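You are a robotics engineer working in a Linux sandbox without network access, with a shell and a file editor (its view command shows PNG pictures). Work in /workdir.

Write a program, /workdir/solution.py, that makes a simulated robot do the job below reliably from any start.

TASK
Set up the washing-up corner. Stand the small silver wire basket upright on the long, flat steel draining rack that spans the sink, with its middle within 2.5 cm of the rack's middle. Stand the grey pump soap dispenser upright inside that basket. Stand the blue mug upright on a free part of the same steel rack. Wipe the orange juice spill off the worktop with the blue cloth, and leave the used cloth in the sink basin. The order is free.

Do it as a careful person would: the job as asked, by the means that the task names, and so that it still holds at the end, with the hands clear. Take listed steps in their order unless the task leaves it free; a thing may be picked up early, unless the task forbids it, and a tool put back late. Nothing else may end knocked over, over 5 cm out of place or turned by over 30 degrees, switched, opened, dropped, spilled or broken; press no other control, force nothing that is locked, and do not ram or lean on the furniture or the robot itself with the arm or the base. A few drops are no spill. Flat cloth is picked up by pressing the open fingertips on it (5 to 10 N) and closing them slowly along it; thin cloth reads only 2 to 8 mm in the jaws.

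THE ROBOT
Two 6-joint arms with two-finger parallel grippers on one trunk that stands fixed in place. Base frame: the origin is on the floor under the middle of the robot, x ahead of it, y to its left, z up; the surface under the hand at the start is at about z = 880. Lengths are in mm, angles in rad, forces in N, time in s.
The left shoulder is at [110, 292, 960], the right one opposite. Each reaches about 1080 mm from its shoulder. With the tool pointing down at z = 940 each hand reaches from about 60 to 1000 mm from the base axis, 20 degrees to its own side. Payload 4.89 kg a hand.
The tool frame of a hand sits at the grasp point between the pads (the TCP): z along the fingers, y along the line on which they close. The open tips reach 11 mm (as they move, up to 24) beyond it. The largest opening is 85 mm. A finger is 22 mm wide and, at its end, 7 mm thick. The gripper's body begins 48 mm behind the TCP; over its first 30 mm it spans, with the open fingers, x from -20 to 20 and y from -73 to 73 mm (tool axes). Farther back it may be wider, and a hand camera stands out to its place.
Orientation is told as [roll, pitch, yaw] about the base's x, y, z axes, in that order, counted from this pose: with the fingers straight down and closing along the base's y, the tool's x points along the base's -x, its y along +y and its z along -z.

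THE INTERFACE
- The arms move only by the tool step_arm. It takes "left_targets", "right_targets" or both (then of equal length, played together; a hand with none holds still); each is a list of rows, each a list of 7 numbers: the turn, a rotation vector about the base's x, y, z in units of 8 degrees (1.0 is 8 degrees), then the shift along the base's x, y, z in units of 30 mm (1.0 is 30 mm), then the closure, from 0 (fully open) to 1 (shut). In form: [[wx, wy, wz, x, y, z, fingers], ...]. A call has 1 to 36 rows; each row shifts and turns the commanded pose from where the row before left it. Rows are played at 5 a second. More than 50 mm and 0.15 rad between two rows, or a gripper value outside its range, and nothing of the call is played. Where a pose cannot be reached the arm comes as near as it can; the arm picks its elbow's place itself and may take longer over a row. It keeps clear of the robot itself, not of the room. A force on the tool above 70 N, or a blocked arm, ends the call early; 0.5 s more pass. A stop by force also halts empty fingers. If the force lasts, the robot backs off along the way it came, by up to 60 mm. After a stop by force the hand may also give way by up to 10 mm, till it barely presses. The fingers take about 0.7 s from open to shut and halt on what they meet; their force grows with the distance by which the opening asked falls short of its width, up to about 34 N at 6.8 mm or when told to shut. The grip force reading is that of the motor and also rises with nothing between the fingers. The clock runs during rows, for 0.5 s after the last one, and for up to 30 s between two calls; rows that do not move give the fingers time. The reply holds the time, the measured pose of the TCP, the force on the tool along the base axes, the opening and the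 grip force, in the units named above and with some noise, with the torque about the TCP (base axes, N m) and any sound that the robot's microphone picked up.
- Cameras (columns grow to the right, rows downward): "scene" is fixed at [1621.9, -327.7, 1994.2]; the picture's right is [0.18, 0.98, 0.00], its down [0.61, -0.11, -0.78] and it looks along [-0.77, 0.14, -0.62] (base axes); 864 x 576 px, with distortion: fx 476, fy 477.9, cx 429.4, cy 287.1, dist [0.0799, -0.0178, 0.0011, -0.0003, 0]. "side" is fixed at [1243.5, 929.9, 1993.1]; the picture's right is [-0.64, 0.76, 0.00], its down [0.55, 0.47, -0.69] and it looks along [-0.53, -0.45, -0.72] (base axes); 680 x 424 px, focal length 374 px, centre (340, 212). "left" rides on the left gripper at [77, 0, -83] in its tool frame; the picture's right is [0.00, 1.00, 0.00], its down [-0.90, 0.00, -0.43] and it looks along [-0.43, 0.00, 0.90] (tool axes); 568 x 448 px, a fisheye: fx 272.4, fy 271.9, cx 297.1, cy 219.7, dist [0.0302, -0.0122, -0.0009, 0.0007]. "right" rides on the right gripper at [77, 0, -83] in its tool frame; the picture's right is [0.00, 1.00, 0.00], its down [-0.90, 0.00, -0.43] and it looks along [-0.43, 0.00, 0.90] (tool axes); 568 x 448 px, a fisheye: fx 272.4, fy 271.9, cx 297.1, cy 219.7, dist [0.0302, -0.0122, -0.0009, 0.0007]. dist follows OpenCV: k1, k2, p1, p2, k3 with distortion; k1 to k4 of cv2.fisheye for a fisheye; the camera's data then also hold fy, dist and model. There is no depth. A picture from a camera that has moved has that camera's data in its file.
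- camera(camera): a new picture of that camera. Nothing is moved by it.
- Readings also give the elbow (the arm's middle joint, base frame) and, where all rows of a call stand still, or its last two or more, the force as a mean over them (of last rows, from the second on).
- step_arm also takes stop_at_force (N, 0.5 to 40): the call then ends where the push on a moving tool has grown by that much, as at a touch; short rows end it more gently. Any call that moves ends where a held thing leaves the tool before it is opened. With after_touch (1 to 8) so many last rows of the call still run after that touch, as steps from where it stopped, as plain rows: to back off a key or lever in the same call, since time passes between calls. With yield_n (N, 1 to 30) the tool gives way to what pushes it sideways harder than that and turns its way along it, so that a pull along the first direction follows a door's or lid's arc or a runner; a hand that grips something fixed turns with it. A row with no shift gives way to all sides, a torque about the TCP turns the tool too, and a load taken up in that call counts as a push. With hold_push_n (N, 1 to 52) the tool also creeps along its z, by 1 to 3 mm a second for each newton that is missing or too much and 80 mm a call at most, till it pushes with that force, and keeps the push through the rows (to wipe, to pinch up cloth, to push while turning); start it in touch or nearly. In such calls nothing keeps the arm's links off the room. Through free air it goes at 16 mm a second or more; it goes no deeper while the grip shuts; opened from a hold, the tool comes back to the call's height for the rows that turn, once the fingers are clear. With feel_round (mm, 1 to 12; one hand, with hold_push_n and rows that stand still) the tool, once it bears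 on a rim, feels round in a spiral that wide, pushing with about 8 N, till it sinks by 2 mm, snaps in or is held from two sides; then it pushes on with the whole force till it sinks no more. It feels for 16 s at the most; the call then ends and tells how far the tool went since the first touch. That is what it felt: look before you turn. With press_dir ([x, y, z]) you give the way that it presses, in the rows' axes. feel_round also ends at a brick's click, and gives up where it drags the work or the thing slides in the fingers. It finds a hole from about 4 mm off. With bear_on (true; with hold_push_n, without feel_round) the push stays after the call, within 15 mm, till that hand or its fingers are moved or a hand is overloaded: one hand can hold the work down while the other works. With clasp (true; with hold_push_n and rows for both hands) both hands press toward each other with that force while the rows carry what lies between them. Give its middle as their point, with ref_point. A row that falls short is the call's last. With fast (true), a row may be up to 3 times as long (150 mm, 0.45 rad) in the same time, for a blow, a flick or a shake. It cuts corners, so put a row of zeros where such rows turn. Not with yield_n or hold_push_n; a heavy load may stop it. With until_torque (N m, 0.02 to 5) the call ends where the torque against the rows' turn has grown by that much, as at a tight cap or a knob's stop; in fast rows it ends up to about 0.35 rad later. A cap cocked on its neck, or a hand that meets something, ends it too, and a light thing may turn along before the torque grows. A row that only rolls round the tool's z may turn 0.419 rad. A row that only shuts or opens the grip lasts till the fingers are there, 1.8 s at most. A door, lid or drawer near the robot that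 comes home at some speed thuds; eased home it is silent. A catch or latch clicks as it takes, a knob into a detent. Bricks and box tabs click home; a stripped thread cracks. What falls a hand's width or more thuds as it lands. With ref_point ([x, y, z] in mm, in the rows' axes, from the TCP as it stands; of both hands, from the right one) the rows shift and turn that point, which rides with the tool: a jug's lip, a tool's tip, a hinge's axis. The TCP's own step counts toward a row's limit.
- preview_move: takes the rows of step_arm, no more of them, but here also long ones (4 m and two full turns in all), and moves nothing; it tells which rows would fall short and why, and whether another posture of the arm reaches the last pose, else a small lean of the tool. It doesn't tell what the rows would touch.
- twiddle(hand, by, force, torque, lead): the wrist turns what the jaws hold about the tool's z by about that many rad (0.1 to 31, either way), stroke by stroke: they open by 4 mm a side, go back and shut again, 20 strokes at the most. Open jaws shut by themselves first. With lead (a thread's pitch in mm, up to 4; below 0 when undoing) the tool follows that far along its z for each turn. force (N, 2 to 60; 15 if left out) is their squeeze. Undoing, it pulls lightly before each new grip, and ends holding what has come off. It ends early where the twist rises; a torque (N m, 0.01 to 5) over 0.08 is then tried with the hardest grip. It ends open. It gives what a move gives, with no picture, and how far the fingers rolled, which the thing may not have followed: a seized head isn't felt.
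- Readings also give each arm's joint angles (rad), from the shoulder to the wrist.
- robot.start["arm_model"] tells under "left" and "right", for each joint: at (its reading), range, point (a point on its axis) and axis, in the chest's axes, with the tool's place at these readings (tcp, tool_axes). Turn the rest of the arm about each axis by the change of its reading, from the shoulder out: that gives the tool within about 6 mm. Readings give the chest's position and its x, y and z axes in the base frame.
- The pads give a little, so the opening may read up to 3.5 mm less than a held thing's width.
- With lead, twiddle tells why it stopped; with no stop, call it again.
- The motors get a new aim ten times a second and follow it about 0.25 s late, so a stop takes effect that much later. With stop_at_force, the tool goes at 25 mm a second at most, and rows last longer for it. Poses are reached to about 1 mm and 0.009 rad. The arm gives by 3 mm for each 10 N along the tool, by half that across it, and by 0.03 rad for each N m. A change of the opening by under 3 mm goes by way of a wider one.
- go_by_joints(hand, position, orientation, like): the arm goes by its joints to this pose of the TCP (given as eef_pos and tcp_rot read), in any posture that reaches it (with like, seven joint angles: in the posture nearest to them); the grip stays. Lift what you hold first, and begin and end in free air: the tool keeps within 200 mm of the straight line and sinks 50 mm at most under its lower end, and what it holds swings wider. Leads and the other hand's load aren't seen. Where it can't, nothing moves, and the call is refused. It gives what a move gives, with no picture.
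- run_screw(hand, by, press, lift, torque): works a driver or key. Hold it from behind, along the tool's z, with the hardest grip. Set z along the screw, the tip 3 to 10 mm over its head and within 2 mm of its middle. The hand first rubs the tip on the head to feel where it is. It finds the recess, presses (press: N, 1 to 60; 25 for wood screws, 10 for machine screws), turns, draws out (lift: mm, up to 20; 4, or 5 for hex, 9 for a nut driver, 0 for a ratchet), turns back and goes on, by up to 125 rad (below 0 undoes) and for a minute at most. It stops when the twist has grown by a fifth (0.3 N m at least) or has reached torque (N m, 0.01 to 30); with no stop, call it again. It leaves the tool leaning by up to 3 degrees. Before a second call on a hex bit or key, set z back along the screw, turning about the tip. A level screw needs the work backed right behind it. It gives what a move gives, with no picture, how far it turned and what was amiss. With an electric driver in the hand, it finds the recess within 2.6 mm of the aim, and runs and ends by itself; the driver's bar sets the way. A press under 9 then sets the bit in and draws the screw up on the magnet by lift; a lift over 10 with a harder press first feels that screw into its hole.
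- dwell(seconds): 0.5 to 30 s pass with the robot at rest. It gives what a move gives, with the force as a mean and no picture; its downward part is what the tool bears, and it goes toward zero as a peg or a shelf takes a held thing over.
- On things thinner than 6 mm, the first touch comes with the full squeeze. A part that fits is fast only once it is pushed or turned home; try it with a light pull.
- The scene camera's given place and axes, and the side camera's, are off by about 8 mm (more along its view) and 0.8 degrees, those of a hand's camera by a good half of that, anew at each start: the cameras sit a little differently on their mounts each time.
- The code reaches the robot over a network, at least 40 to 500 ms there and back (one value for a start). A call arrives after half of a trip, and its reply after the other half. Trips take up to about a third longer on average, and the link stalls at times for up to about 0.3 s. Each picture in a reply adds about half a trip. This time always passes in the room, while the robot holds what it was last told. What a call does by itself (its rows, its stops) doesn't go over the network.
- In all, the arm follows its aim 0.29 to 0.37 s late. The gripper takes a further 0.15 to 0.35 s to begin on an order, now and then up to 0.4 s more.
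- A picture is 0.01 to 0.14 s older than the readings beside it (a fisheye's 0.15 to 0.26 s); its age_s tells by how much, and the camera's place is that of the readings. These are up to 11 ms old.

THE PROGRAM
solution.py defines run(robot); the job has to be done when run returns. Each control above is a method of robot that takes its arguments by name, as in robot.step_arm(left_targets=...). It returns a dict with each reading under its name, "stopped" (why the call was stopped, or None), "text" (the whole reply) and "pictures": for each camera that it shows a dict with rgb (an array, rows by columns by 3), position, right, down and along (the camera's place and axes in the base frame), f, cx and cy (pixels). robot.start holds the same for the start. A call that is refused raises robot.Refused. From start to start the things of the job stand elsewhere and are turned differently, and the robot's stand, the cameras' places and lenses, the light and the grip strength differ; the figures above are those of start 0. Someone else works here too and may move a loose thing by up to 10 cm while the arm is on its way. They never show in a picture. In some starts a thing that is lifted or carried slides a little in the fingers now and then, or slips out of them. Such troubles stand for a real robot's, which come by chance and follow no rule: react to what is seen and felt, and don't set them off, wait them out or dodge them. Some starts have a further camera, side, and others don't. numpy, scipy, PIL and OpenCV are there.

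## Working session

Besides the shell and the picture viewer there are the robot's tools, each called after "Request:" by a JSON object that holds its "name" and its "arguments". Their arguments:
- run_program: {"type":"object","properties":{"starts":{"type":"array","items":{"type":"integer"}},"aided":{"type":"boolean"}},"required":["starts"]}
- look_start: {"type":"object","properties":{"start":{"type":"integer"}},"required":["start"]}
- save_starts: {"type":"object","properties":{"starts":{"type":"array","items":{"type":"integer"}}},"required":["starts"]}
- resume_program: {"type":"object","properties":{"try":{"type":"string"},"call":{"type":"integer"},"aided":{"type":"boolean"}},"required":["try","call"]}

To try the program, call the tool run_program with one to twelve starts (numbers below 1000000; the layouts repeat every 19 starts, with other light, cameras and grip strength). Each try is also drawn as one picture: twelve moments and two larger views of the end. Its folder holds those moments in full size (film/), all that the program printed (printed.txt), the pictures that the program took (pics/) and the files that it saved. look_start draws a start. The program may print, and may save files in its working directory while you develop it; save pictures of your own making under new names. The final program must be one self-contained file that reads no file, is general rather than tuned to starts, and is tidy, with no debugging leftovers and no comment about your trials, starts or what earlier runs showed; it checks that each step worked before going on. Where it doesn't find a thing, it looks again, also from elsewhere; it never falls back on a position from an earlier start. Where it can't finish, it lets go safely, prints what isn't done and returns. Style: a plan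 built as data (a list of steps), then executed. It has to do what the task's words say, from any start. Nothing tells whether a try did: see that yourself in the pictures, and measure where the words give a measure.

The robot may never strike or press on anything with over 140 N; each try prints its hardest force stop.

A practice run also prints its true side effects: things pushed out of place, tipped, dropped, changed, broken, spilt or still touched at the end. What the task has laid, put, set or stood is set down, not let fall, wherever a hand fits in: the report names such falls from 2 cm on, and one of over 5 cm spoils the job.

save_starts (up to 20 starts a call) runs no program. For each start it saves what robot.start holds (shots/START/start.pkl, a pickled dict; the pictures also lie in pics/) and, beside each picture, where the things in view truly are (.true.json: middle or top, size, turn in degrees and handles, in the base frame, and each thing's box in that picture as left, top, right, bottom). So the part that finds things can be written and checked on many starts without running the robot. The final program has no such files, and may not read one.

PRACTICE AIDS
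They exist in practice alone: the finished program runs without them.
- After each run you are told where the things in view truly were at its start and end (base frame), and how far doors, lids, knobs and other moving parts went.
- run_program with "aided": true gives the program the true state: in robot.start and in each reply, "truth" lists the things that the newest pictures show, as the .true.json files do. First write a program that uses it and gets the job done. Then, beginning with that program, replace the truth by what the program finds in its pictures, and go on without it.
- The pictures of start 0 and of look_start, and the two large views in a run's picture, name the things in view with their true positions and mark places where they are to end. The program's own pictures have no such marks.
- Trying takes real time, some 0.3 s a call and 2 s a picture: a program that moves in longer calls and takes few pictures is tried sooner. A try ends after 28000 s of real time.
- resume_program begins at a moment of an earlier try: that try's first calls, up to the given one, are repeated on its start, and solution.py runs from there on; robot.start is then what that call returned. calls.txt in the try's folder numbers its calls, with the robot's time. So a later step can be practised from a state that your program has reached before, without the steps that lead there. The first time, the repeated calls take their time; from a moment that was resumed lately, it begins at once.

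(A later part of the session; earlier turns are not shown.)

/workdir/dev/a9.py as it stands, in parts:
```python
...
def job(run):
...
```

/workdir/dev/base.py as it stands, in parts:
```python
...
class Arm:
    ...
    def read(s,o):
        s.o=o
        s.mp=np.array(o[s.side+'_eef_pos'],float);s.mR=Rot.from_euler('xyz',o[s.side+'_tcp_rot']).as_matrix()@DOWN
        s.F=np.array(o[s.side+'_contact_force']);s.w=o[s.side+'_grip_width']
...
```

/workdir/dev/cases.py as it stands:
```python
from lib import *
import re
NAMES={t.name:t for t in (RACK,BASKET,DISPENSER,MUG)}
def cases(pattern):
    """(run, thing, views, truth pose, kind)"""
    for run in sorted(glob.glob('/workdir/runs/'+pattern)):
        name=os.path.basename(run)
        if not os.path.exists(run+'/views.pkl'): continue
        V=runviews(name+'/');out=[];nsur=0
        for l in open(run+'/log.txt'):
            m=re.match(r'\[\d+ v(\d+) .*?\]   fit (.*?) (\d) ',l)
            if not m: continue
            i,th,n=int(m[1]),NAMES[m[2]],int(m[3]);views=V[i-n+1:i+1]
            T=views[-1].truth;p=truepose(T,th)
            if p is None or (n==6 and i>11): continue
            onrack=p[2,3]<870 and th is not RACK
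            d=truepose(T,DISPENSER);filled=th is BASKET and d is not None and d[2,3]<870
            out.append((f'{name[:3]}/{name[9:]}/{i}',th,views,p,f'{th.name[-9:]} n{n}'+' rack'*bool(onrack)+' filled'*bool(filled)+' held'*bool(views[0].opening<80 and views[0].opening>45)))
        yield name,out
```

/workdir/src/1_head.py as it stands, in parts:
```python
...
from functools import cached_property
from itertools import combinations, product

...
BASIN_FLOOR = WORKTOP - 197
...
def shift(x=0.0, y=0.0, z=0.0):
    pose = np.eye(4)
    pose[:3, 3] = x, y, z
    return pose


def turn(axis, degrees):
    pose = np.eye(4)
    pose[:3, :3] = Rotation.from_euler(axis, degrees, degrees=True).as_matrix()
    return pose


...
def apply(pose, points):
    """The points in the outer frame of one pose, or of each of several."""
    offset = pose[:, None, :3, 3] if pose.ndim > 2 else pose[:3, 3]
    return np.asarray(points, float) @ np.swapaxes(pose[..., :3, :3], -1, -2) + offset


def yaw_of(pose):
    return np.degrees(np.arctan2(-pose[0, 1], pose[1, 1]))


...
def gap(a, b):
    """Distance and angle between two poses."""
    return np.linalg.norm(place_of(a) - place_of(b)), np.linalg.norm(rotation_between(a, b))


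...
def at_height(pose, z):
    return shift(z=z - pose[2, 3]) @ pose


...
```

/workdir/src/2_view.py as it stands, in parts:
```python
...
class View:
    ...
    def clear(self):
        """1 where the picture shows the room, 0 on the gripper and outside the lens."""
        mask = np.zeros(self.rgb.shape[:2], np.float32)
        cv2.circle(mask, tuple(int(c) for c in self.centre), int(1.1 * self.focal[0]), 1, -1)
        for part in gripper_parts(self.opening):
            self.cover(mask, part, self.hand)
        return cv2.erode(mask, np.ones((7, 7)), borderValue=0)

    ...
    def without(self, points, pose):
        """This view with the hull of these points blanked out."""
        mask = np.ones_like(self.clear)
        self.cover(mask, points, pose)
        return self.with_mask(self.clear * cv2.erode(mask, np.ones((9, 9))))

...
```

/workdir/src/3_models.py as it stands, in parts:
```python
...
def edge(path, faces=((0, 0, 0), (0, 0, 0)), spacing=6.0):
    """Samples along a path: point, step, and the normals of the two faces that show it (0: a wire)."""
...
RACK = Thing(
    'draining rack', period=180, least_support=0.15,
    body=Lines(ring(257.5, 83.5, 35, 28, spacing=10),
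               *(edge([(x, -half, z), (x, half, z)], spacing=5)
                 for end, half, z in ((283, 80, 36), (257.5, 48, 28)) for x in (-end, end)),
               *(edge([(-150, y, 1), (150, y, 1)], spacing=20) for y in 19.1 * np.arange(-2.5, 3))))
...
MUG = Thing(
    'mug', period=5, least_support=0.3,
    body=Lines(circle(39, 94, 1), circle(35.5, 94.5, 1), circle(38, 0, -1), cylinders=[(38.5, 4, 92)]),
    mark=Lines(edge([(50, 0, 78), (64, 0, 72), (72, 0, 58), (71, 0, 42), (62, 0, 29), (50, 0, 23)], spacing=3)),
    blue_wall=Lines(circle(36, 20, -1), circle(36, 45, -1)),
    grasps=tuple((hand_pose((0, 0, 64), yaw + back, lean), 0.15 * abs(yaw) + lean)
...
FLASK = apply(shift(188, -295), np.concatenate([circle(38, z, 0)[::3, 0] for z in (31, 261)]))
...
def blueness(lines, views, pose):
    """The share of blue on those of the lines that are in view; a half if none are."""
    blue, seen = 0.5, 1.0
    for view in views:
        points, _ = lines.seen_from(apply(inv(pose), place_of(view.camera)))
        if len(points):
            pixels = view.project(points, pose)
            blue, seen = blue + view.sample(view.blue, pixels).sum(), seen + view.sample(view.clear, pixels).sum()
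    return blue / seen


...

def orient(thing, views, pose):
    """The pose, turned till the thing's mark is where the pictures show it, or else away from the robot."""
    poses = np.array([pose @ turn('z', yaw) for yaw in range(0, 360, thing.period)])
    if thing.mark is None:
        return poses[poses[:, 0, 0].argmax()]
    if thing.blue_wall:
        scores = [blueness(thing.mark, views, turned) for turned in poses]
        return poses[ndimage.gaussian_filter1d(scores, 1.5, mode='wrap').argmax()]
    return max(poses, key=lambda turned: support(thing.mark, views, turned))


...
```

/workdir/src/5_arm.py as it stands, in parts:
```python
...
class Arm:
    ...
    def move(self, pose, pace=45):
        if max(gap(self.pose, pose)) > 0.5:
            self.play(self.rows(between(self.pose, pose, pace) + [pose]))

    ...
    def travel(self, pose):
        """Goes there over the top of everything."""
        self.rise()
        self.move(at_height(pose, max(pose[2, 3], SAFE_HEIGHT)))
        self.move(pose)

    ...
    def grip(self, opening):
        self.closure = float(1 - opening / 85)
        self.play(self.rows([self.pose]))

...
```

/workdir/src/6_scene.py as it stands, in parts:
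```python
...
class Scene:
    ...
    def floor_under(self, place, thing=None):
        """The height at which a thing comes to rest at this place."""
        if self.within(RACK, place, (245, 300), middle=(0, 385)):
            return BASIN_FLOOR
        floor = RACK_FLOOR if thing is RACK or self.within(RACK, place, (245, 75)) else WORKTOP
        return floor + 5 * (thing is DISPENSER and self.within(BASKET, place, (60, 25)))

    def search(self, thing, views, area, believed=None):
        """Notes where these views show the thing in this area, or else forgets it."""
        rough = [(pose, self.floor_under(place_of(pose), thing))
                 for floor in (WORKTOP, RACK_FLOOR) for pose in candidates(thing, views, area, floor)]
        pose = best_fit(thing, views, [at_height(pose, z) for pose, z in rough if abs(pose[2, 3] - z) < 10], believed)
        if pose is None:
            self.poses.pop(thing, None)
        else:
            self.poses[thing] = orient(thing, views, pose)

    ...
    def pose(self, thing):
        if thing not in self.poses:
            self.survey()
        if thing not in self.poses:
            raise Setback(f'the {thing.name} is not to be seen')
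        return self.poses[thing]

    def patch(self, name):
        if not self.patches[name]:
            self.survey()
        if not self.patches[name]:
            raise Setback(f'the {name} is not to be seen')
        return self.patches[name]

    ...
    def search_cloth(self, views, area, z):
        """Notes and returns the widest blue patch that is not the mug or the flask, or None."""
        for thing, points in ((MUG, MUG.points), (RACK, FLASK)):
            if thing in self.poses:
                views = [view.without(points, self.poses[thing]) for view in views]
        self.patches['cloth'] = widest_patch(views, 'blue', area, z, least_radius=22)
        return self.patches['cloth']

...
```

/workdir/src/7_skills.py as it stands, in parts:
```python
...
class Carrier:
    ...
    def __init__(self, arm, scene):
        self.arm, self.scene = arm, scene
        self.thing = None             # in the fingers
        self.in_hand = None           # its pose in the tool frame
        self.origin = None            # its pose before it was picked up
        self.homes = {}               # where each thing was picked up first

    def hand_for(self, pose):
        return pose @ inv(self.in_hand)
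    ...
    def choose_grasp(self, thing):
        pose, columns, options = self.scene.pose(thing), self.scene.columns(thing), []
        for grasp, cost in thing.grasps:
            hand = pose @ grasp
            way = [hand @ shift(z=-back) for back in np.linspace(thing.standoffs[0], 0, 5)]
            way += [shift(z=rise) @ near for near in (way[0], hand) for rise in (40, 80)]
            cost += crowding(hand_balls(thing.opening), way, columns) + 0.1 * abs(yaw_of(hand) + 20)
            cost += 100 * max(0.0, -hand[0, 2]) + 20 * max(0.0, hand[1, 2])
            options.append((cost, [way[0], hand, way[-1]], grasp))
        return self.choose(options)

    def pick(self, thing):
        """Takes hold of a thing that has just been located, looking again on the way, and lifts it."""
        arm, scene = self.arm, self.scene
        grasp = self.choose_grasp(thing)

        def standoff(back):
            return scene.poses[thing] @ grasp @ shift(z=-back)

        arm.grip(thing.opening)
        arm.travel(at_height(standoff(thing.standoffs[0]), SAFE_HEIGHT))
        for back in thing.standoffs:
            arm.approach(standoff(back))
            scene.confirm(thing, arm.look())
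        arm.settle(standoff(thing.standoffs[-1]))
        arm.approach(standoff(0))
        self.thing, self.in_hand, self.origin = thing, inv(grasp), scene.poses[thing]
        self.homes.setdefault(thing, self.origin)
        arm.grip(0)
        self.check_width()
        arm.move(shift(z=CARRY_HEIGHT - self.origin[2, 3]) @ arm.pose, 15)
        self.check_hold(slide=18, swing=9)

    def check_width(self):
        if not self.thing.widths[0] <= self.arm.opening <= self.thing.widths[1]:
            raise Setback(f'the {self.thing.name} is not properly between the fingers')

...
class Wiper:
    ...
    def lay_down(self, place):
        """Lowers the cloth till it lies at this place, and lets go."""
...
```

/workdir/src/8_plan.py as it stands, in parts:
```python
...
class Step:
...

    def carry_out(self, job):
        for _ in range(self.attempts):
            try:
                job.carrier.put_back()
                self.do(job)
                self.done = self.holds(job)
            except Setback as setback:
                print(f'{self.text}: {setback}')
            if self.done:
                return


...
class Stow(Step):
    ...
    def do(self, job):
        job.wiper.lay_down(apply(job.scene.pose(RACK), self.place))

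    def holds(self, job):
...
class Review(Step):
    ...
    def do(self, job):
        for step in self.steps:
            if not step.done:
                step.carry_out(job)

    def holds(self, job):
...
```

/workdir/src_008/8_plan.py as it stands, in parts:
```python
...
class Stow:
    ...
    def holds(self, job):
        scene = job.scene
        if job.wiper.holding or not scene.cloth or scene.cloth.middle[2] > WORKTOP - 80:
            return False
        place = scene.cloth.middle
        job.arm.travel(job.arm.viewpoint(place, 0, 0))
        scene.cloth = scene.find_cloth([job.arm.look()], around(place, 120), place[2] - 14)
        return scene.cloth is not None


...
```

View /workdir/v/b3.png

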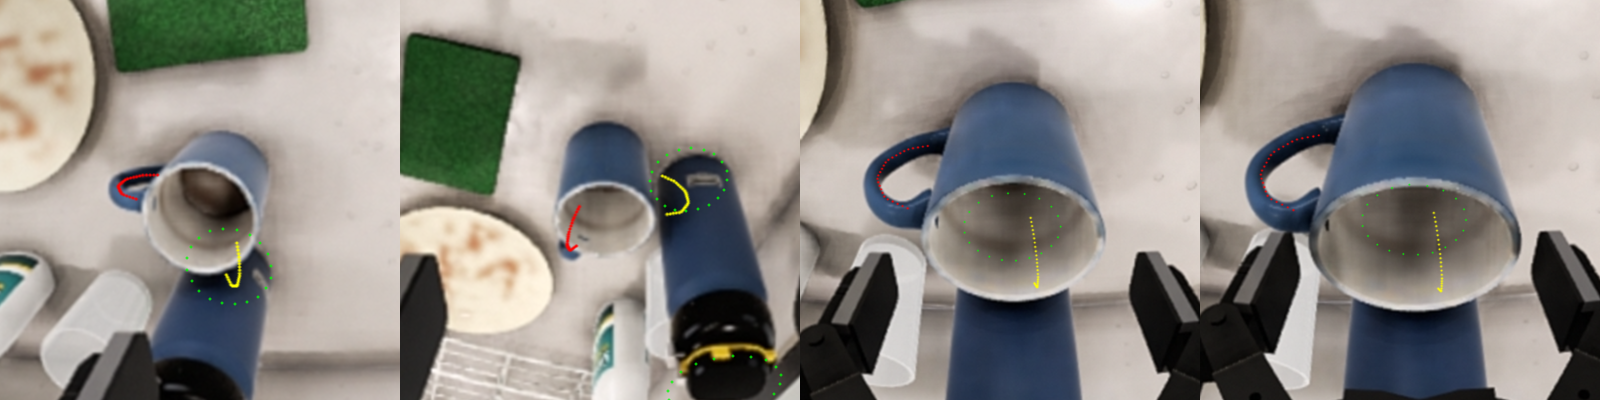

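```bash
cd /workdir; python - <<'EOF'
def sub(f, a, b):
    s=open(f).read(); assert s.count(a)==1,(f,a,s.count(a)); open(f,'w').write(s.replace(a,b))
f='src/3_models.py'
sub(f,"edge([(50, 0, 78), (64, 0, 72), (72, 0, 58), (71, 0, 42), (62, 0, 29), (50, 0, 23)], spacing=3)","edge([(50, 0, 81), (65, 0, 75), (74, 0, 59), (73, 0, 41), (63, 0, 26), (50, 0, 20)], spacing=3)")
sub(f,'''"""The share of blue on those of the lines that are in view; a half if none are."""
    blue, seen = 0.5, 1.0''','''"""The share of blue on those of the lines that are in view; near a half if few are."""
    blue, seen = 4.0, 8.0''')
sub(f,'''    if thing.blue_wall:
        scores''','''    if thing.blue_wall:
        views = [view.without(thing.body.points, pose) for view in views]
        scores''')
f='src/6_scene.py'
sub(f,"orient(thing, views, pose)","orient(thing, self.blank(views, RACK, FLASK), pose)")
sub(f,'''        for thing, points in ((MUG, MUG.points), (RACK, FLASK)):
            if thing in self.poses:
                views = [view.without(points, self.poses[thing]) for view in views]
''','''        views = self.blank(self.blank(views, RACK, FLASK), MUG, MUG.points)
''')
sub(f,'''    def search(self, thing''','''    def blank(self, views, thing, points):
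        """The views without what these points, given in a thing's frame, enclose."""
        return [view.without(points, self.poses[thing]) for view in views] if thing in self.poses else views

    def search(self, thing''')
f='src/7_skills.py'
sub(f,'''        self.homes = {}               # where each thing was picked up first
''','''        self.homes = {}               # where each thing was picked up first
        self.tried = []               # poses of the hand at which it has got no hold
''')
sub(f,'''            options.append((cost, [way[0], hand, way[-1]], grasp))''','''            cost += 300 * sum(gap(hand, old)[0] < 15 and abs(hand[:3, 1] @ old[:3, 1]) > 0.85 for old in self.tried)
            options.append((cost, [way[0], hand, way[-1]], grasp))''')
sub(f,'''        arm.grip(thing.opening)
        arm.travel(at_height(standoff''','''        self.tried.append(standoff(0))
        arm.grip(thing.opening)
        arm.travel(at_height(standoff''')
sub(f,'''        self.check_width()
        arm.move(shift(z=CARRY''','''        self.check_width()
        self.tried.clear()
        arm.move(shift(z=CARRY''')
f='src/8_plan.py'
sub(f,'''    def carry_out(self, job):
''','''    def carry_out(self, job):
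        self.done = False
''')
sub(f,'''        for step in self.steps:
            if not step.done:
                step.carry_out(job)
''','''        for step in dropwhile(lambda step: step.done, self.steps):
            step.carry_out(job)
''')
sub(f,'''        job.wiper.lay_down(apply(job.scene.pose(RACK), self.place))
''','''        scene = job.scene
        if job.wiper.holding or scene.floor_under(scene.patch('cloth').middle) != BASIN_FLOOR:
            job.wiper.lay_down(apply(scene.pose(RACK), self.place))
''')
sub('src/1_head.py','from itertools import combinations, product','from itertools import combinations, dropwhile, product')
EOF
cd dev; cat > b4.py <<'EOF'
from cases import *
R=[]
for name,C in cases('010_*'):
    rack=None
    for tag,th,views,p,kind in C:
        if th is RACK: rack=p
        if th is not MUG or views[-1].truth['mug']['tilt']>3: continue
        vs=[v.without(FLASK,rack) for v in views]
        q=orient(MUG,vs,p@turn('z',33))
        vs=[v.without(MUG.body.points,p) for v in vs]
        sc=ndimage.gaussian_filter1d([blueness(MUG.mark,vs,p@turn('z',a)) for a in range(0,360,5)],1.5,mode='wrap')
        e=(yaw_of(q)-yaw_of(p)+180)%360-180
        R.append((kind,e,sc[[-1,0,1]].max(),sc[7:-6].max(),blueness(MUG.blue_wall,views,p),tag))
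for k in sorted({r[0] for r in R}):
    a=np.array([r[1:5] for r in R if r[0]==k]);print(k,len(a),'err',np.sort(abs(a[:,0]))[-4:],'true %.2f/%.2f false %.2f/%.2f wall %.2f'%(a[:,1].min(),np.median(a[:,1]),np.median(a[:,2]),a[:,2].max(),a[:,3].min()))
print([(r[5],round(r[1]),round(r[2],2),round(r[3],2)) for r in R if r[2]-r[3]<0.12])
EOF
OMP_NUM_THREADS=1 python b4.py
```

```text
mug n1 48 err [33. 58. 63. 77.] true 0.24/0.62 false 0.50/0.83 wall 0.09
mug n1 rack 2 err [3. 3.] true 0.50/0.53 false 0.30/0.36 wall 0.58
mug n2 27 err [ 3.  7.  7. 37.] true 0.09/0.65 false 0.50/0.52 wall 0.04
mug n2 held 1 err [3.] true 0.65/0.65 false 0.50/0.50 wall 0.59
mug n2 rack 10 err [ 2.  3.  3. 82.] true 0.07/0.63 false 0.10/0.14 wall 0.07
mug n2 rack held 10 err [  2.   3. 132. 137.] true 0.07/0.64 false 0.15/0.15 wall 0.04
mug n6 8 err [3. 3. 3. 3.] true 0.51/0.58 false 0.33/0.50 wall 0.86
[('010/33/7', -7, np.float32(0.58), np.float32(0.47)), ('010/33/69', -7, np.float32(0.5), np.float32(0.4)), ('010/36/79', -37, np.float32(0.09), np.float32(0.11)), ('010/36/80', -77, np.float32(0.24), np.float32(0.83)), ('010/36/81', -17, np.float32(0.44), np.float32(0.34)), ('010/36/86', -82, np.float32(0.07), np.float32(0.09)), ('010/36/180', -137, np.float32(0.07), np.float32(0.15)), ('010/36/241', -132, np.float32(0.07), np.float32(0.15)), ('010/39/29', 3, np.float32(0.57), np.float32(0.5)), ('010/39/30', 58, np.float32(0.49), np.float32(0.5)), ('010/47/29', 3, np.float32(0.57), np.float32(0.5)), ('010/47/30', 63, np.float32(0.51), np.float32(0.5)), ('010/47/33', 33, np.float32(0.5), np.float32(0.5)), ('010/47/58', 3, np.float32(0.62), np.float32(0.5)), ('010/47/74', 3, np.float32(0.62), np.float32(0.5)), ('010/47/100', 3, np.float32(0.62), np.float32(0.5)), ('010/47/104', 3, np.float32(0.62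), np.float32(0.5)), ('010/47/108', 3, np.float32(0.61), np.float32(0.5)), ('010/47/112', 3, np.float32(0.59), np.float32(0.5)), ('010/50/5', -2, np.float32(0.51), np.float32(0.49)), ('010/53/30', 3, np.float32(0.57), np.float32(0.5)), ('010/53/31', 8, np.float32(0.49), np.float32(0.5)), ('010/54/51', 33, np.float32(0.5), np.float32(0.5)), ('010/54/52', 33, np.float32(0.49), np.float32(0.5)), ('010/56/37', 3, np.float32(0.57), np.float32(0.5)), ('010/56/40', 18, np.float32(0.51), np.float32(0.48)), ('010/56/41', 13, np.float32(0.5), np.float32(0.49))]
```

```bash
cd /workdir; ls; wc -l src/*; cat dev/build.sh
```

```text
dev
pics
runs
shots
solution.py
src
src_008
start0
v
  115 src/1_head.py
  164 src/2_view.py
  236 src/3_models.py
   67 src/4_calib.py
  126 src/5_arm.py
  126 src/6_scene.py
  264 src/7_skills.py
  161 src/8_plan.py
 1259 total
#!/bin/bash
# build.sh            -> final solution;  build.sh "0,1,2,3" -> with the dev hook and these steps
cd /workdir; cat src/*.py > solution.py
if [ -n "$1" ]; then cat dev/hook.py >> solution.py; echo "_STEPS = ($1,)" >> solution.py; fi
python -c "import solution"; rm -rf __pycache__; wc -l solution.py
```

```bash
cd /workdir; cat src/1_*.py src/2_*.py src/3_*.py
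```

```text
"""Set up the washing-up corner: basket on the rack, soap dispenser in the basket,
mug on the rack, spill wiped off, cloth in the sink.

The left arm does the work. Rigid things are found by fitting line models to the
pictures of its hand camera, the cloth and the spill by their colour.
Lengths are in mm and angles in degrees. A pose is a 4 x 4 matrix, in the base frame
unless another is named.
"""
from dataclasses import dataclass
from functools import cached_property
from itertools import combinations, dropwhile, product

import cv2
import numpy as np
from scipy import ndimage
from scipy.optimize import least_squares
from scipy.spatial.transform import Rotation

WORKTOP = 880.0
RACK_FLOOR = WORKTOP - 31
BASIN_FLOOR = WORKTOP - 197
CLOTH_HEIGHT = 14                 # of the lying cloth, over its floor
CARRY_HEIGHT = WORKTOP + 80       # of the foot of a carried thing
SAFE_HEIGHT = WORKTOP + 310       # of the hand, over all that stands on the worktop
WORK_AREA = ((240, -380), (1050, 760))
SINK_AREA = ((450, 250), (950, 760))
STRAY = 110                       # how far round its last place a thing is looked for first

UP = np.array([0.0, 0.0, 1.0])
FINGERS_DOWN = np.diag([-1.0, 1.0, -1.0, 1.0])
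BLURS = (4, 3, 2, 2, 1.5, 1, 1, 1, 0.7, 0.7)


class Setback(Exception):
    """Something went wrong that another attempt may mend."""


# ---------------------------------------------------------------- geometry

def shift(x=0.0, y=0.0, z=0.0):
    pose = np.eye(4)
    pose[:3, 3] = x, y, z
    return pose


def turn(axis, degrees):
    pose = np.eye(4)
    pose[:3, :3] = Rotation.from_euler(axis, degrees, degrees=True).as_matrix()
    return pose


def nudges(steps):
    """Poses from rows of a shift and a rotation vector."""
    steps = np.atleast_2d(steps)
    poses = np.tile(np.eye(4), (len(steps), 1, 1))
    poses[:, :3, :3] = Rotation.from_rotvec(steps[:, 3:], degrees=True).as_matrix()
    poses[:, :3, 3] = steps[:, :3]
    return poses


def inv(pose):
    return np.linalg.inv(pose)


def place_of(pose):
    return pose[:3, 3]


def apply(pose, points):
    """The points in the outer frame of one pose, or of each of several."""
    offset = pose[:, None, :3, 3] if pose.ndim > 2 else pose[:3, 3]
    return np.asarray(points, float) @ np.swapaxes(pose[..., :3, :3], -1, -2) + offset


def yaw_of(pose):
    return np.degrees(np.arctan2(-pose[0, 1], pose[1, 1]))


def tilt_of(pose):
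    return np.degrees(np.arccos(np.clip(pose[2, 2], -1, 1)))


def rotation_between(start, end):
    return Rotation.from_matrix(end[:3, :3] @ start[:3, :3].T).as_rotvec(degrees=True)


def gap(a, b):
    """Distance and angle between two poses."""
    return np.linalg.norm(place_of(a) - place_of(b)), np.linalg.norm(rotation_between(a, b))


def between(start, end, pace):
    """Poses on the straight way to `end`, at most `pace` apart; the yaw never passes through 180."""
    spin = yaw_of(end) - yaw_of(start)
    tip = rotation_between(start, turn('z', -spin) @ end)
    count = int(max(gap(start, end)[0] / pace, (abs(spin) + np.linalg.norm(tip)) / (0.17 * pace))) + 1
    poses = []
    for part in np.arange(1, count + 1) / count:
        pose = turn('z', part * spin) @ nudges([0, 0, 0, *(part * tip)])[0] @ start
        pose[:3, 3] = (1 - part) * place_of(start) + part * place_of(end)
        poses.append(pose)
    return poses


def at_height(pose, z):
    return shift(z=z - pose[2, 3]) @ pose


def around(place, reach):
    return np.asarray(place[:2]) - reach, np.asarray(place[:2]) + reach


def hand_pose(place, yaw=0.0, lean=0.0):
    """Fingers down, leaning so that they point away from the camera's side of the hand."""
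    return shift(*place) @ turn('z', yaw) @ turn('y', -lean) @ FINGERS_DOWN


# ---------------------------------------------------------------- pictures

class View:
    """One picture of the hand camera and the pose of the hand that took it."""

    def __init__(self, picture, hand, opening, mount):
        self.picture, self.rgb = picture, np.ascontiguousarray(picture['rgb'])
        self.focal = np.array([picture['f'], picture['fy']])
        self.centre = np.array([picture['cx'], picture['cy']])
        self.dist = np.asarray(picture['dist'], float)
        self.hand, self.opening, self.mount = hand, opening, mount
        self.fields = {}

    @property
    def camera(self):
        return self.hand @ self.mount

    def bend(self, angle):
        a2, k = angle * angle, self.dist
        return 1 + a2 * (k[0] + a2 * (k[1] + a2 * (k[2] + a2 * k[3])))

    def project(self, points, pose=np.eye(4)):
        c = apply(inv(self.camera) @ pose, points)
        r = np.hypot(c[..., 0], c[..., 1]) + 1e-9
        angle = np.minimum(np.arctan2(r, c[..., 2]), 1.5)
        return c[..., :2] * (angle * self.bend(angle) / r)[..., None] * self.focal + self.centre

    def ray(self, pixel):
        """The unit ray through a pixel, in the camera's own axes."""
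        xy = (pixel - self.centre) / self.focal
        bent = angle = np.linalg.norm(xy) + 1e-9
        for _ in range(6):
            angle = bent / self.bend(angle)
        return np.r_[xy * np.sin(angle) / bent, np.cos(angle)]

    @staticmethod
    def sample(image, pixels):
        grid = pixels.reshape(-1, pixels.shape[-2], 2).astype(np.float32)
        return cv2.remap(image, grid, None, cv2.INTER_LINEAR).reshape(pixels.shape[:-1] + image.shape[2:])

    def cover(self, mask, points, pose):
        cv2.fillConvexPoly(mask, cv2.convexHull(self.project(points, pose).astype(np.int32)), 0)

    @cached_property
    def clear(self):
        """1 where the picture shows the room, 0 on the gripper and outside the lens."""
        mask = np.zeros(self.rgb.shape[:2], np.float32)
        cv2.circle(mask, tuple(int(c) for c in self.centre), int(1.1 * self.focal[0]), 1, -1)
        for part in gripper_parts(self.opening):
            self.cover(mask, part, self.hand)
        return cv2.erode(mask, np.ones((7, 7)), borderValue=0)

    def with_mask(self, mask):
        other = View(self.picture, self.hand, self.opening, self.mount)
        other.clear = mask
        return other

    def without(self, points, pose):
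        """This view with the hull of these points blanked out."""
        mask = np.ones_like(self.clear)
        self.cover(mask, points, pose)
        return self.with_mask(self.clear * cv2.erode(mask, np.ones((9, 9))))

    def lines(self, blur):
        """The doubled direction of the edge at each pixel, of a length up to 1."""
        if blur not in self.fields:
            self.fields[blur] = cv2.GaussianBlur(edge_field(self.rgb) * self.clear[..., None], (0, 0), blur)
        return self.fields[blur]

    @cached_property
    def balanced(self):
        """Red, green and blue, scaled so that the pale worktop is 1 in each."""
        rgb = cv2.GaussianBlur(self.rgb.astype(np.float32), (0, 0), 0.8)
        seen = rgb[self.clear > 0]
        level = np.percentile(seen.mean(1), 70)
        seen = seen[seen.max(1) < 250]
        pale = seen[seen.mean(1) >= np.percentile(seen.mean(1), 60)]
        cast = np.median(pale / pale.mean(1, keepdims=True), 0)
        return np.moveaxis(rgb / (level * cast).astype(np.float32), -1, 0)

    @cached_property
    def blue(self):
        r, g, b = self.balanced
        return np.clip(((b - r) / (b + 0.1) - 0.1) / 0.1, 0, 1) * (b > g - 0.01) * self.clear

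    @cached_property
    def orange(self):
        r, g, b = self.balanced
        hue = (g - b) / np.maximum(r - b, 1e-3)
        return np.clip(((r - b) / (r + 0.1) - 0.15) / 0.1, 0, 1) * (hue > 0.25) * (hue < 0.8) * self.clear

    @cached_property
    def pale(self):
        r, _, b = self.balanced
        return (r > 0.5) * (np.abs(r - b) < 0.12) * self.clear


def gripper_parts(opening):
    """Corner points of the gripper's convex parts, in the tool frame."""
    def slab(depth, outline):
        return np.array([(x, y, z) for y, z in outline for x in (-depth, depth)], float)

    y = opening / 2
    tip = np.sqrt(57.0 ** 2 - (y - 5) ** 2) - 33.4
    finger = slab(10, [(y, tip), (y + 8.5, tip), (y + 14, tip - 20), (y + 14, tip - 40), (y, tip - 40)])
    knuckle = slab(19.5, [(y + 3, tip - 43), (y + 13, tip - 41), (y + 32, tip - 54), (y + 33, tip - 70),
                          (60, -62), (42, -90), (5, -84)])
    palm = slab(32, [(-29, -63), (29, -63), (40, -100), (-40, -100)])
    return [part * (1, side, 1) for part in (finger, knuckle) for side in (1, -1)] + [palm]


def edge_field(rgb):
    image = cv2.GaussianBlur(rgb.astype(np.float32), (0, 0), 0.7)
    gx, gy = (cv2.Sobel(image, cv2.CV_32F, *order) / 8 for order in ((1, 0), (0, 1)))
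    xx, yy, xy = (gx * gx).mean(2), (gy * gy).mean(2), (gx * gy).mean(2)
    grain = 1.0 + 0.012 * image.mean(2)
    scale = (np.sqrt(xx + yy) + 2 * grain) * np.sqrt(xx + yy + grain ** 2)
    return np.dstack([yy - xx, -2 * xy]) / scale[..., None]


class Map:
    """A level grid over an area; rows run along y and columns along x."""

    def __init__(self, area, cell):
        self.low, self.cell = np.asarray(area[0], float), cell
        self.x, self.y = np.meshgrid(*(np.arange(area[0][i], area[1][i], cell) for i in (0, 1)))

    def pixels(self, view, z):
        return view.project(np.dstack([self.x, self.y, np.full(self.x.shape, z)]))

    def place(self, column_row):
        return self.low + self.cell * np.asarray(column_row, float)

    def places(self, mask):
        return np.column_stack([self.x[mask], self.y[mask]])

    def share(self, views, colour, z):
        """How much of this colour the views that see a cell show there."""
        total, seen = 0.0, 0.0
        for view in views:
            pixels = self.pixels(view, z)
            total, seen = total + view.sample(getattr(view, colour), pixels), seen + view.sample(view.clear, pixels)
        return total / np.maximum(seen, min(2, len(views)))


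@dataclass
class Patch:
    """A level patch of colour: the middle of the widest circle in it, and its cells."""
    middle: np.ndarray
    cells: np.ndarray = None


def widest_patch(views, colour, area, z, least_radius):
    """The patch of this colour with the widest circle in it, or None if that is too small."""
    grid = Map(area, 3.0)
    mask = ndimage.binary_closing(grid.share(views, colour, z) > 0.7, iterations=2)
    depth = ndimage.distance_transform_edt(mask)
    deepest = np.unravel_index(ndimage.gaussian_filter(depth, 2).argmax(), depth.shape)
    if grid.cell * depth[deepest] < least_radius:
        return None
    labels = ndimage.label(mask)[0]
    return Patch(np.r_[grid.place(deepest[::-1]), z], grid.places(mask & (labels == labels[deepest])))


# ---------------------------------------------------------------- the things

def edge(path, faces=((0, 0, 0), (0, 0, 0)), spacing=6.0):
    """Samples along a path: point, step, and the normals of the two faces that show it (0: a wire)."""
    path = np.asarray(path, float)
    run = np.r_[0, np.cumsum(np.linalg.norm(np.diff(path, axis=0), axis=1))]
    stops = np.linspace(0, run[-1], max(2, round(run[-1] / spacing)) + 1)
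    marks = np.column_stack([np.interp(stops, run, axis) for axis in path.T])
    return np.concatenate([((marks[1:] + marks[:-1]) / 2)[:, None], np.diff(marks, axis=0)[:, None],
                           np.tile(faces, (len(marks) - 1, 1, 1))], 1)


def ring(half_x, half_y, radius, z, face=0, spacing=6.0):
    """A level rounded rectangle: a wire (face 0), or the border of a top (1) or bottom (-1) face."""
    path = [(sx * (half_x - radius) + radius * np.cos(a), sy * (half_y - radius) + radius * np.sin(a), z)
            for k, (sx, sy) in enumerate([(1, 1), (-1, 1), (-1, -1), (1, -1)])
            for a in np.radians(np.linspace(90 * k, 90 * k + 90, 10))]
    samples = edge(path + path[:1], spacing=spacing)
    samples[:, 2], samples[:, 3] = abs(face) * np.cross(samples[:, 1], UP), face * UP
    return samples


def circle(radius, z, face):
    return ring(radius, radius, radius, z, face, spacing=4.0)


class Lines:
    """Edges, wires and the sides of upright cylinders (radius, bottom, top)."""

    def __init__(self, *edges, cylinders=()):
        self.samples, self.cylinders = np.concatenate(edges), cylinders
        self.points = self.samples[:, 0]

    def seen_from(self, eye):
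        """Points and steps of the lines that an eye at this place sees."""
        facing = np.einsum('nkj,nj->nk', self.samples[:, 2:], eye - self.points).max(1) >= 0
        lines, distance = [self.samples[facing]], np.hypot(*eye[:2])
        for (radius, bottom, top), side in product(self.cylinders, (-1, 1)):
            if distance > radius:
                a = np.arctan2(eye[1], eye[0]) + side * np.arccos(radius / distance)
                lines.append(edge([(radius * np.cos(a), radius * np.sin(a), z) for z in (bottom, top)]))
        lines = np.concatenate(lines)
        return lines[:, 0], lines[:, 1]


@dataclass(eq=False)
class Thing:
    """A rigid thing, described in a frame at the middle of its foot."""
    name: str
    body: Lines
    period: int                   # the turn after which the body looks the same
    least_support: float
    mark: Lines = None            # the part that tells how it is turned
    blue_wall: Lines = None       # where it must look blue
    grasps: tuple = ()            # a pose of the hand and its cost
    opening: float = 85.0         # of the fingers on their way in and out
    standoffs: tuple = (70, 47)   # where on that way the hand stops to look
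    widths: tuple = (0, 0)        # what the fingers read while they hold it
    play: float = 0.0             # how far it can wobble across the pads
    weight: float = 0.0           # N

    @cached_property
    def points(self):
        return np.concatenate([part.points for part in (self.body, self.mark) if part])


RACK = Thing(
    'draining rack', period=180, least_support=0.15,
    body=Lines(ring(257.5, 83.5, 35, 28, spacing=10),
               *(edge([(x, -half, z), (x, half, z)], spacing=5)
                 for end, half, z in ((283, 80, 36), (257.5, 48, 28)) for x in (-end, end)),
               *(edge([(-150, y, 1), (150, y, 1)], spacing=20) for y in 19.1 * np.arange(-2.5, 3))))

BASKET = Thing(
    'wire basket', period=180, least_support=0.18,
    body=Lines(*(ring(72.5 + out, 38.5 + out, 15 + out, 87) for out in (-2, 0, 2)),
               ring(70, 38, 15, 66.5), ring(67.5, 35, 15, 25),
               *(edge([(-70, y, 82), (-65, y, 14), (-57, y, 1), (57, y, 1), (65, y, 14), (70, y, 82)])
                 for y in (-19.5, 0, 19.5)),
               *(edge([(x, -36, 82), (x, -33, 14), (x, -27, 1), (x, 27, 1), (x, 33, 14), (x, 36, 82)])
                 for x in (-39, 0, 39))),
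    mark=Lines(*(edge([(x, 41, z), (x, 50, z)], spacing=2) for x, z in ((38, 87), (38, 24), (-50, 87), (-50, 30)))),
    grasps=tuple((hand_pose((x, y, 72), yaw), abs(x) + 0.1 * yaw + 5 * (y < 0))
                 for x, y, yaw in product((0, -19, 19), (36.5, -36.5), (0, 180))),
    opening=38, widths=(2, 10), play=1.5, weight=0.9)

DISPENSER = Thing(
    'soap dispenser', period=90, least_support=0.25,
    body=Lines(ring(29, 29, 4, 138.5, 1), ring(28.5, 28.5, 4, 0, -1), circle(16, 161, 1), circle(13, 200, 1),
               *(edge([(28.3 * x, 28.3 * y, 3), (28.3 * x, 28.3 * y, 135)], [(x, 0, 0), (0, y, 0)])
                 for x, y in product((-1, 1), repeat=2)),
               cylinders=[(16, 143, 160)]),
    mark=Lines(*(edge([(16, y, 197), (44, y, 192)], spacing=2) for y in (-3, 3))),
    grasps=tuple((turn('z', yaw) @ hand_pose((-10, 0, 117), lean=45), 0) for yaw in (0, 90, -90)),
    standoffs=(165, 90, 50), widths=(52, 64), weight=2.4)

MUG = Thing(
    'mug', period=5, least_support=0.3,
    body=Lines(circle(39, 94, 1), circle(35.5, 94.5, 1), circle(38, 0, -1), cylinders=[(38.5, 4, 92)]),
    mark=Lines(edge([(50, 0, 81), (65, 0, 75), (74, 0, 59), (73, 0, 41), (63, 0, 26), (50, 0, 20)], spacing=3)),
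    blue_wall=Lines(circle(36, 20, -1), circle(36, 45, -1)),
    grasps=tuple((hand_pose((0, 0, 64), yaw + back, lean), 0.15 * abs(yaw) + lean)
                 for yaw, back, lean in product(range(-48, 49, 12), (0, 180), (0, 15, 30))),
    widths=(72, 82), weight=3.0)

THINGS = (RACK, BASKET, DISPENSER, MUG)

# The fittings round the sink, in the rack's frame: a blue flask, the ledge behind the worktop,
# the shelf over the rack's far end and the row of bottles. Only their tops matter to the hand.
FLASK = apply(shift(188, -295), np.concatenate([circle(38, z, 0)[::3, 0] for z in (31, 261)]))
FITTINGS = np.concatenate([FLASK] + [edge(path, spacing=20)[:, 0] for path in (
    [(263, -900, 236), (263, 400, 236)], [(303, -900, 236), (303, 400, 236)],
    [(263, 50, 280), (88, 50, 280), (88, 135, 280), (263, 135, 280)],
    [(263, -360, 260), (138, -360, 260), (138, -900, 260)])])

OPEN_FINGERS = Lines(*(
    edge(np.multiply(path, (1, side, 1)), spacing=1.5) for side in (-1, 1) for path in (
        [(-9.9, 42.5, -26), (-9.9, 42.5, 9.5), (8.9, 42.5, 9.5)],
        [(8.9, 45.5, 9.5), (8.9, 51, 9.5), (8.9, 51, -26), (8.9, 45.5, -26), (8.9, 45.5, 9.5)])))


# ---------------------------------------------------------------- fitting line models

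def tally(lines, views, poses, blur):
    """For each pose, in pixels: the edge found along the lines, the lines in view, and all lines."""
    found, seen, total = 0.0, 0.0, 0.0
    for view in views:
        points, steps = lines.seen_from(apply(inv(poses[0]), place_of(view.camera)))
        pixels = view.project(points, poses)
        dx, dy = np.moveaxis(10 * (view.project(points + steps / 10, poses) - pixels), -1, 0)
        field, length = view.sample(view.lines(blur), pixels), np.hypot(dx, dy) + 1e-6
        found = found + ((field[..., 0] * (dx * dx - dy * dy) + field[..., 1] * 2 * dx * dy) / length).sum(1)
        seen, total = seen + (length * view.sample(view.clear, pixels)).sum(1), total + length.sum(1)
    return found, seen, total


def merit(lines, views, poses, blur):
    """Lines on an edge count for a pose, bare ones against it, hidden ones not at all."""
    found, seen, _ = tally(lines, views, poses, blur)
    return found - 0.14 / np.sqrt(blur) * seen


def support(lines, views, pose):
    """How well the pictures' edges run along the lines in view, from 0 to 1."""
    found, seen, total = np.ravel(tally(lines, views, pose[None], BLURS[-1]))
    return found / (0.8 * seen + 0.2 * total)


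def refine(lines, views, pose, spread, frame=np.eye(4), blurs=BLURS):
    """The best pose near this one; `spread` gives the freedom to shift and turn in the thing's `frame`."""
    random, count = np.random.default_rng(0), 20 * np.count_nonzero(spread) + 10
    for blur, scale in zip(blurs, np.geomspace(1, 0.04, len(blurs))):
        steps = random.normal(size=(count, 6)) * spread * scale * random.uniform(0.3, 1.2, (count, 1))
        steps[0] = 0
        poses = pose @ frame @ nudges(steps) @ inv(frame)
        pose = poses[merit(lines, views, poses, blur).argmax()]
    return pose


def candidates(thing, views, area, floor, count=8):
    """The upright poses on this floor at which the thing's level lines match best."""
    points, steps = thing.body.points, thing.body.samples[:, 1]
    margin = np.linalg.norm(points[:, :2], axis=1).max() + 10
    padded = np.subtract(area[0], margin), np.add(area[1], margin)
    fine, grid = Map(padded, 2.0), Map(padded, 4.0)
    size = int(margin / grid.cell)
    yaws = np.arange(0, thing.period, min(10, 800 / margin))
    scores = np.zeros((len(yaws),) + grid.x.shape, np.float32)
    level, layers = np.abs(steps[:, 2]) < 0.01, np.round(points[:, 2] / 14)
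    for layer in np.unique(layers[level]):
        chosen = level & (layers == layer)
        field, seen = 0.0, 0.0
        for view in views:
            pixels = fine.pixels(view, floor + points[chosen, 2].mean())
            clear = view.sample(view.clear, pixels)[..., None]
            field, seen = field + edge_field(view.sample(view.rgb, pixels)) * clear, seen + clear
        field = cv2.GaussianBlur(field / np.maximum(seen, min(2, len(views))), (0, 0), 1.5)[::2, ::2]
        for score, spin in zip(scores, np.exp(1j * np.radians(yaws))):
            spots, ways = spin * (points[chosen] @ (1, 1j, 0)), spin * (steps[chosen] @ (1, 1j, 0))
            cells = np.round(spots / grid.cell) + size * (1 + 1j)
            kernel = np.zeros((2 * size + 1,) * 2, np.complex64)
            np.add.at(kernel, (cells.imag.astype(int), cells.real.astype(int)), (ways / np.abs(ways)) ** 2)
            for channel, part in enumerate((kernel.real, kernel.imag)):
                score += cv2.filter2D(field[..., channel], -1, part, borderType=cv2.BORDER_CONSTANT)
    scores *= np.pad(np.ones(np.subtract(grid.x.shape, 2 * size), np.float32), size)
    peaks = np.argwhere((scores == ndimage.maximum_filter(scores, (3, 5, 5), mode='wrap')) & (scores > 0))
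    peaks = peaks[np.argsort(-scores[tuple(peaks.T)])[:count]]
    return [shift(*grid.place((u, v)), floor) @ turn('z', yaws[k]) for k, v, u in peaks]


def blueness(lines, views, pose):
    """The share of blue on those of the lines that are in view; near a half if few are."""
    blue, seen = 4.0, 8.0
    for view in views:
        points, _ = lines.seen_from(apply(inv(pose), place_of(view.camera)))
        if len(points):
            pixels = view.project(points, pose)
            blue, seen = blue + view.sample(view.blue, pixels).sum(), seen + view.sample(view.clear, pixels).sum()
    return blue / seen


def best_fit(thing, views, poses, believed=None):
    """The most convincing of these rough poses, refined on its floor, or None; a believed one needs less."""
    spin = 0 if thing.period < 10 else min(4, 300 / np.abs(thing.points[:, :2]).max())
    best, best_score = None, thing.least_support
    for rough in poses if believed is None else [*poses, believed]:
        pose = refine(thing.body, views, rough, (4, 4, 0, 0, 0, spin))
        score = support(thing.body, views, pose) * (1.3 if rough is believed else 1.0)
        if score > best_score and (thing.blue_wall is None or blueness(thing.blue_wall, views, pose) > 0.2):
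            best, best_score = pose, score
    return best


def orient(thing, views, pose):
    """The pose, turned till the thing's mark is where the pictures show it, or else away from the robot."""
    poses = np.array([pose @ turn('z', yaw) for yaw in range(0, 360, thing.period)])
    if thing.mark is None:
        return poses[poses[:, 0, 0].argmax()]
    if thing.blue_wall:
        views = [view.without(thing.body.points, pose) for view in views]
        scores = [blueness(thing.mark, views, turned) for turned in poses]
        return poses[ndimage.gaussian_filter1d(scores, 1.5, mode='wrap').argmax()]
    return max(poses, key=lambda turned: support(thing.mark, views, turned))


def fit_in_hand(thing, view, expected):
    """The pose of a held thing, which may have slid along the pads or swung between them."""
    pads, play = inv(expected) @ view.hand, thing.play
    steps = np.random.default_rng(0).normal(size=(1500, 6)) * (16, 0, 20, 2 * play, 12, 0)
    steps[0] = 0
    poses = view.hand @ nudges(steps) @ inv(pads)
    starts = [expected, *poses[np.argsort(-merit(thing.body, [view], poses, 5))[:6]]]
    fits = [refine(thing.body, [view], pose, (4, play, 4, play, 3, play), pads) for pose in starts]
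    return max(fits, key=lambda pose: merit(thing.body, [view], pose[None], 1)[0] * (1 - sum(gap(pose, expected)) / 500))
```

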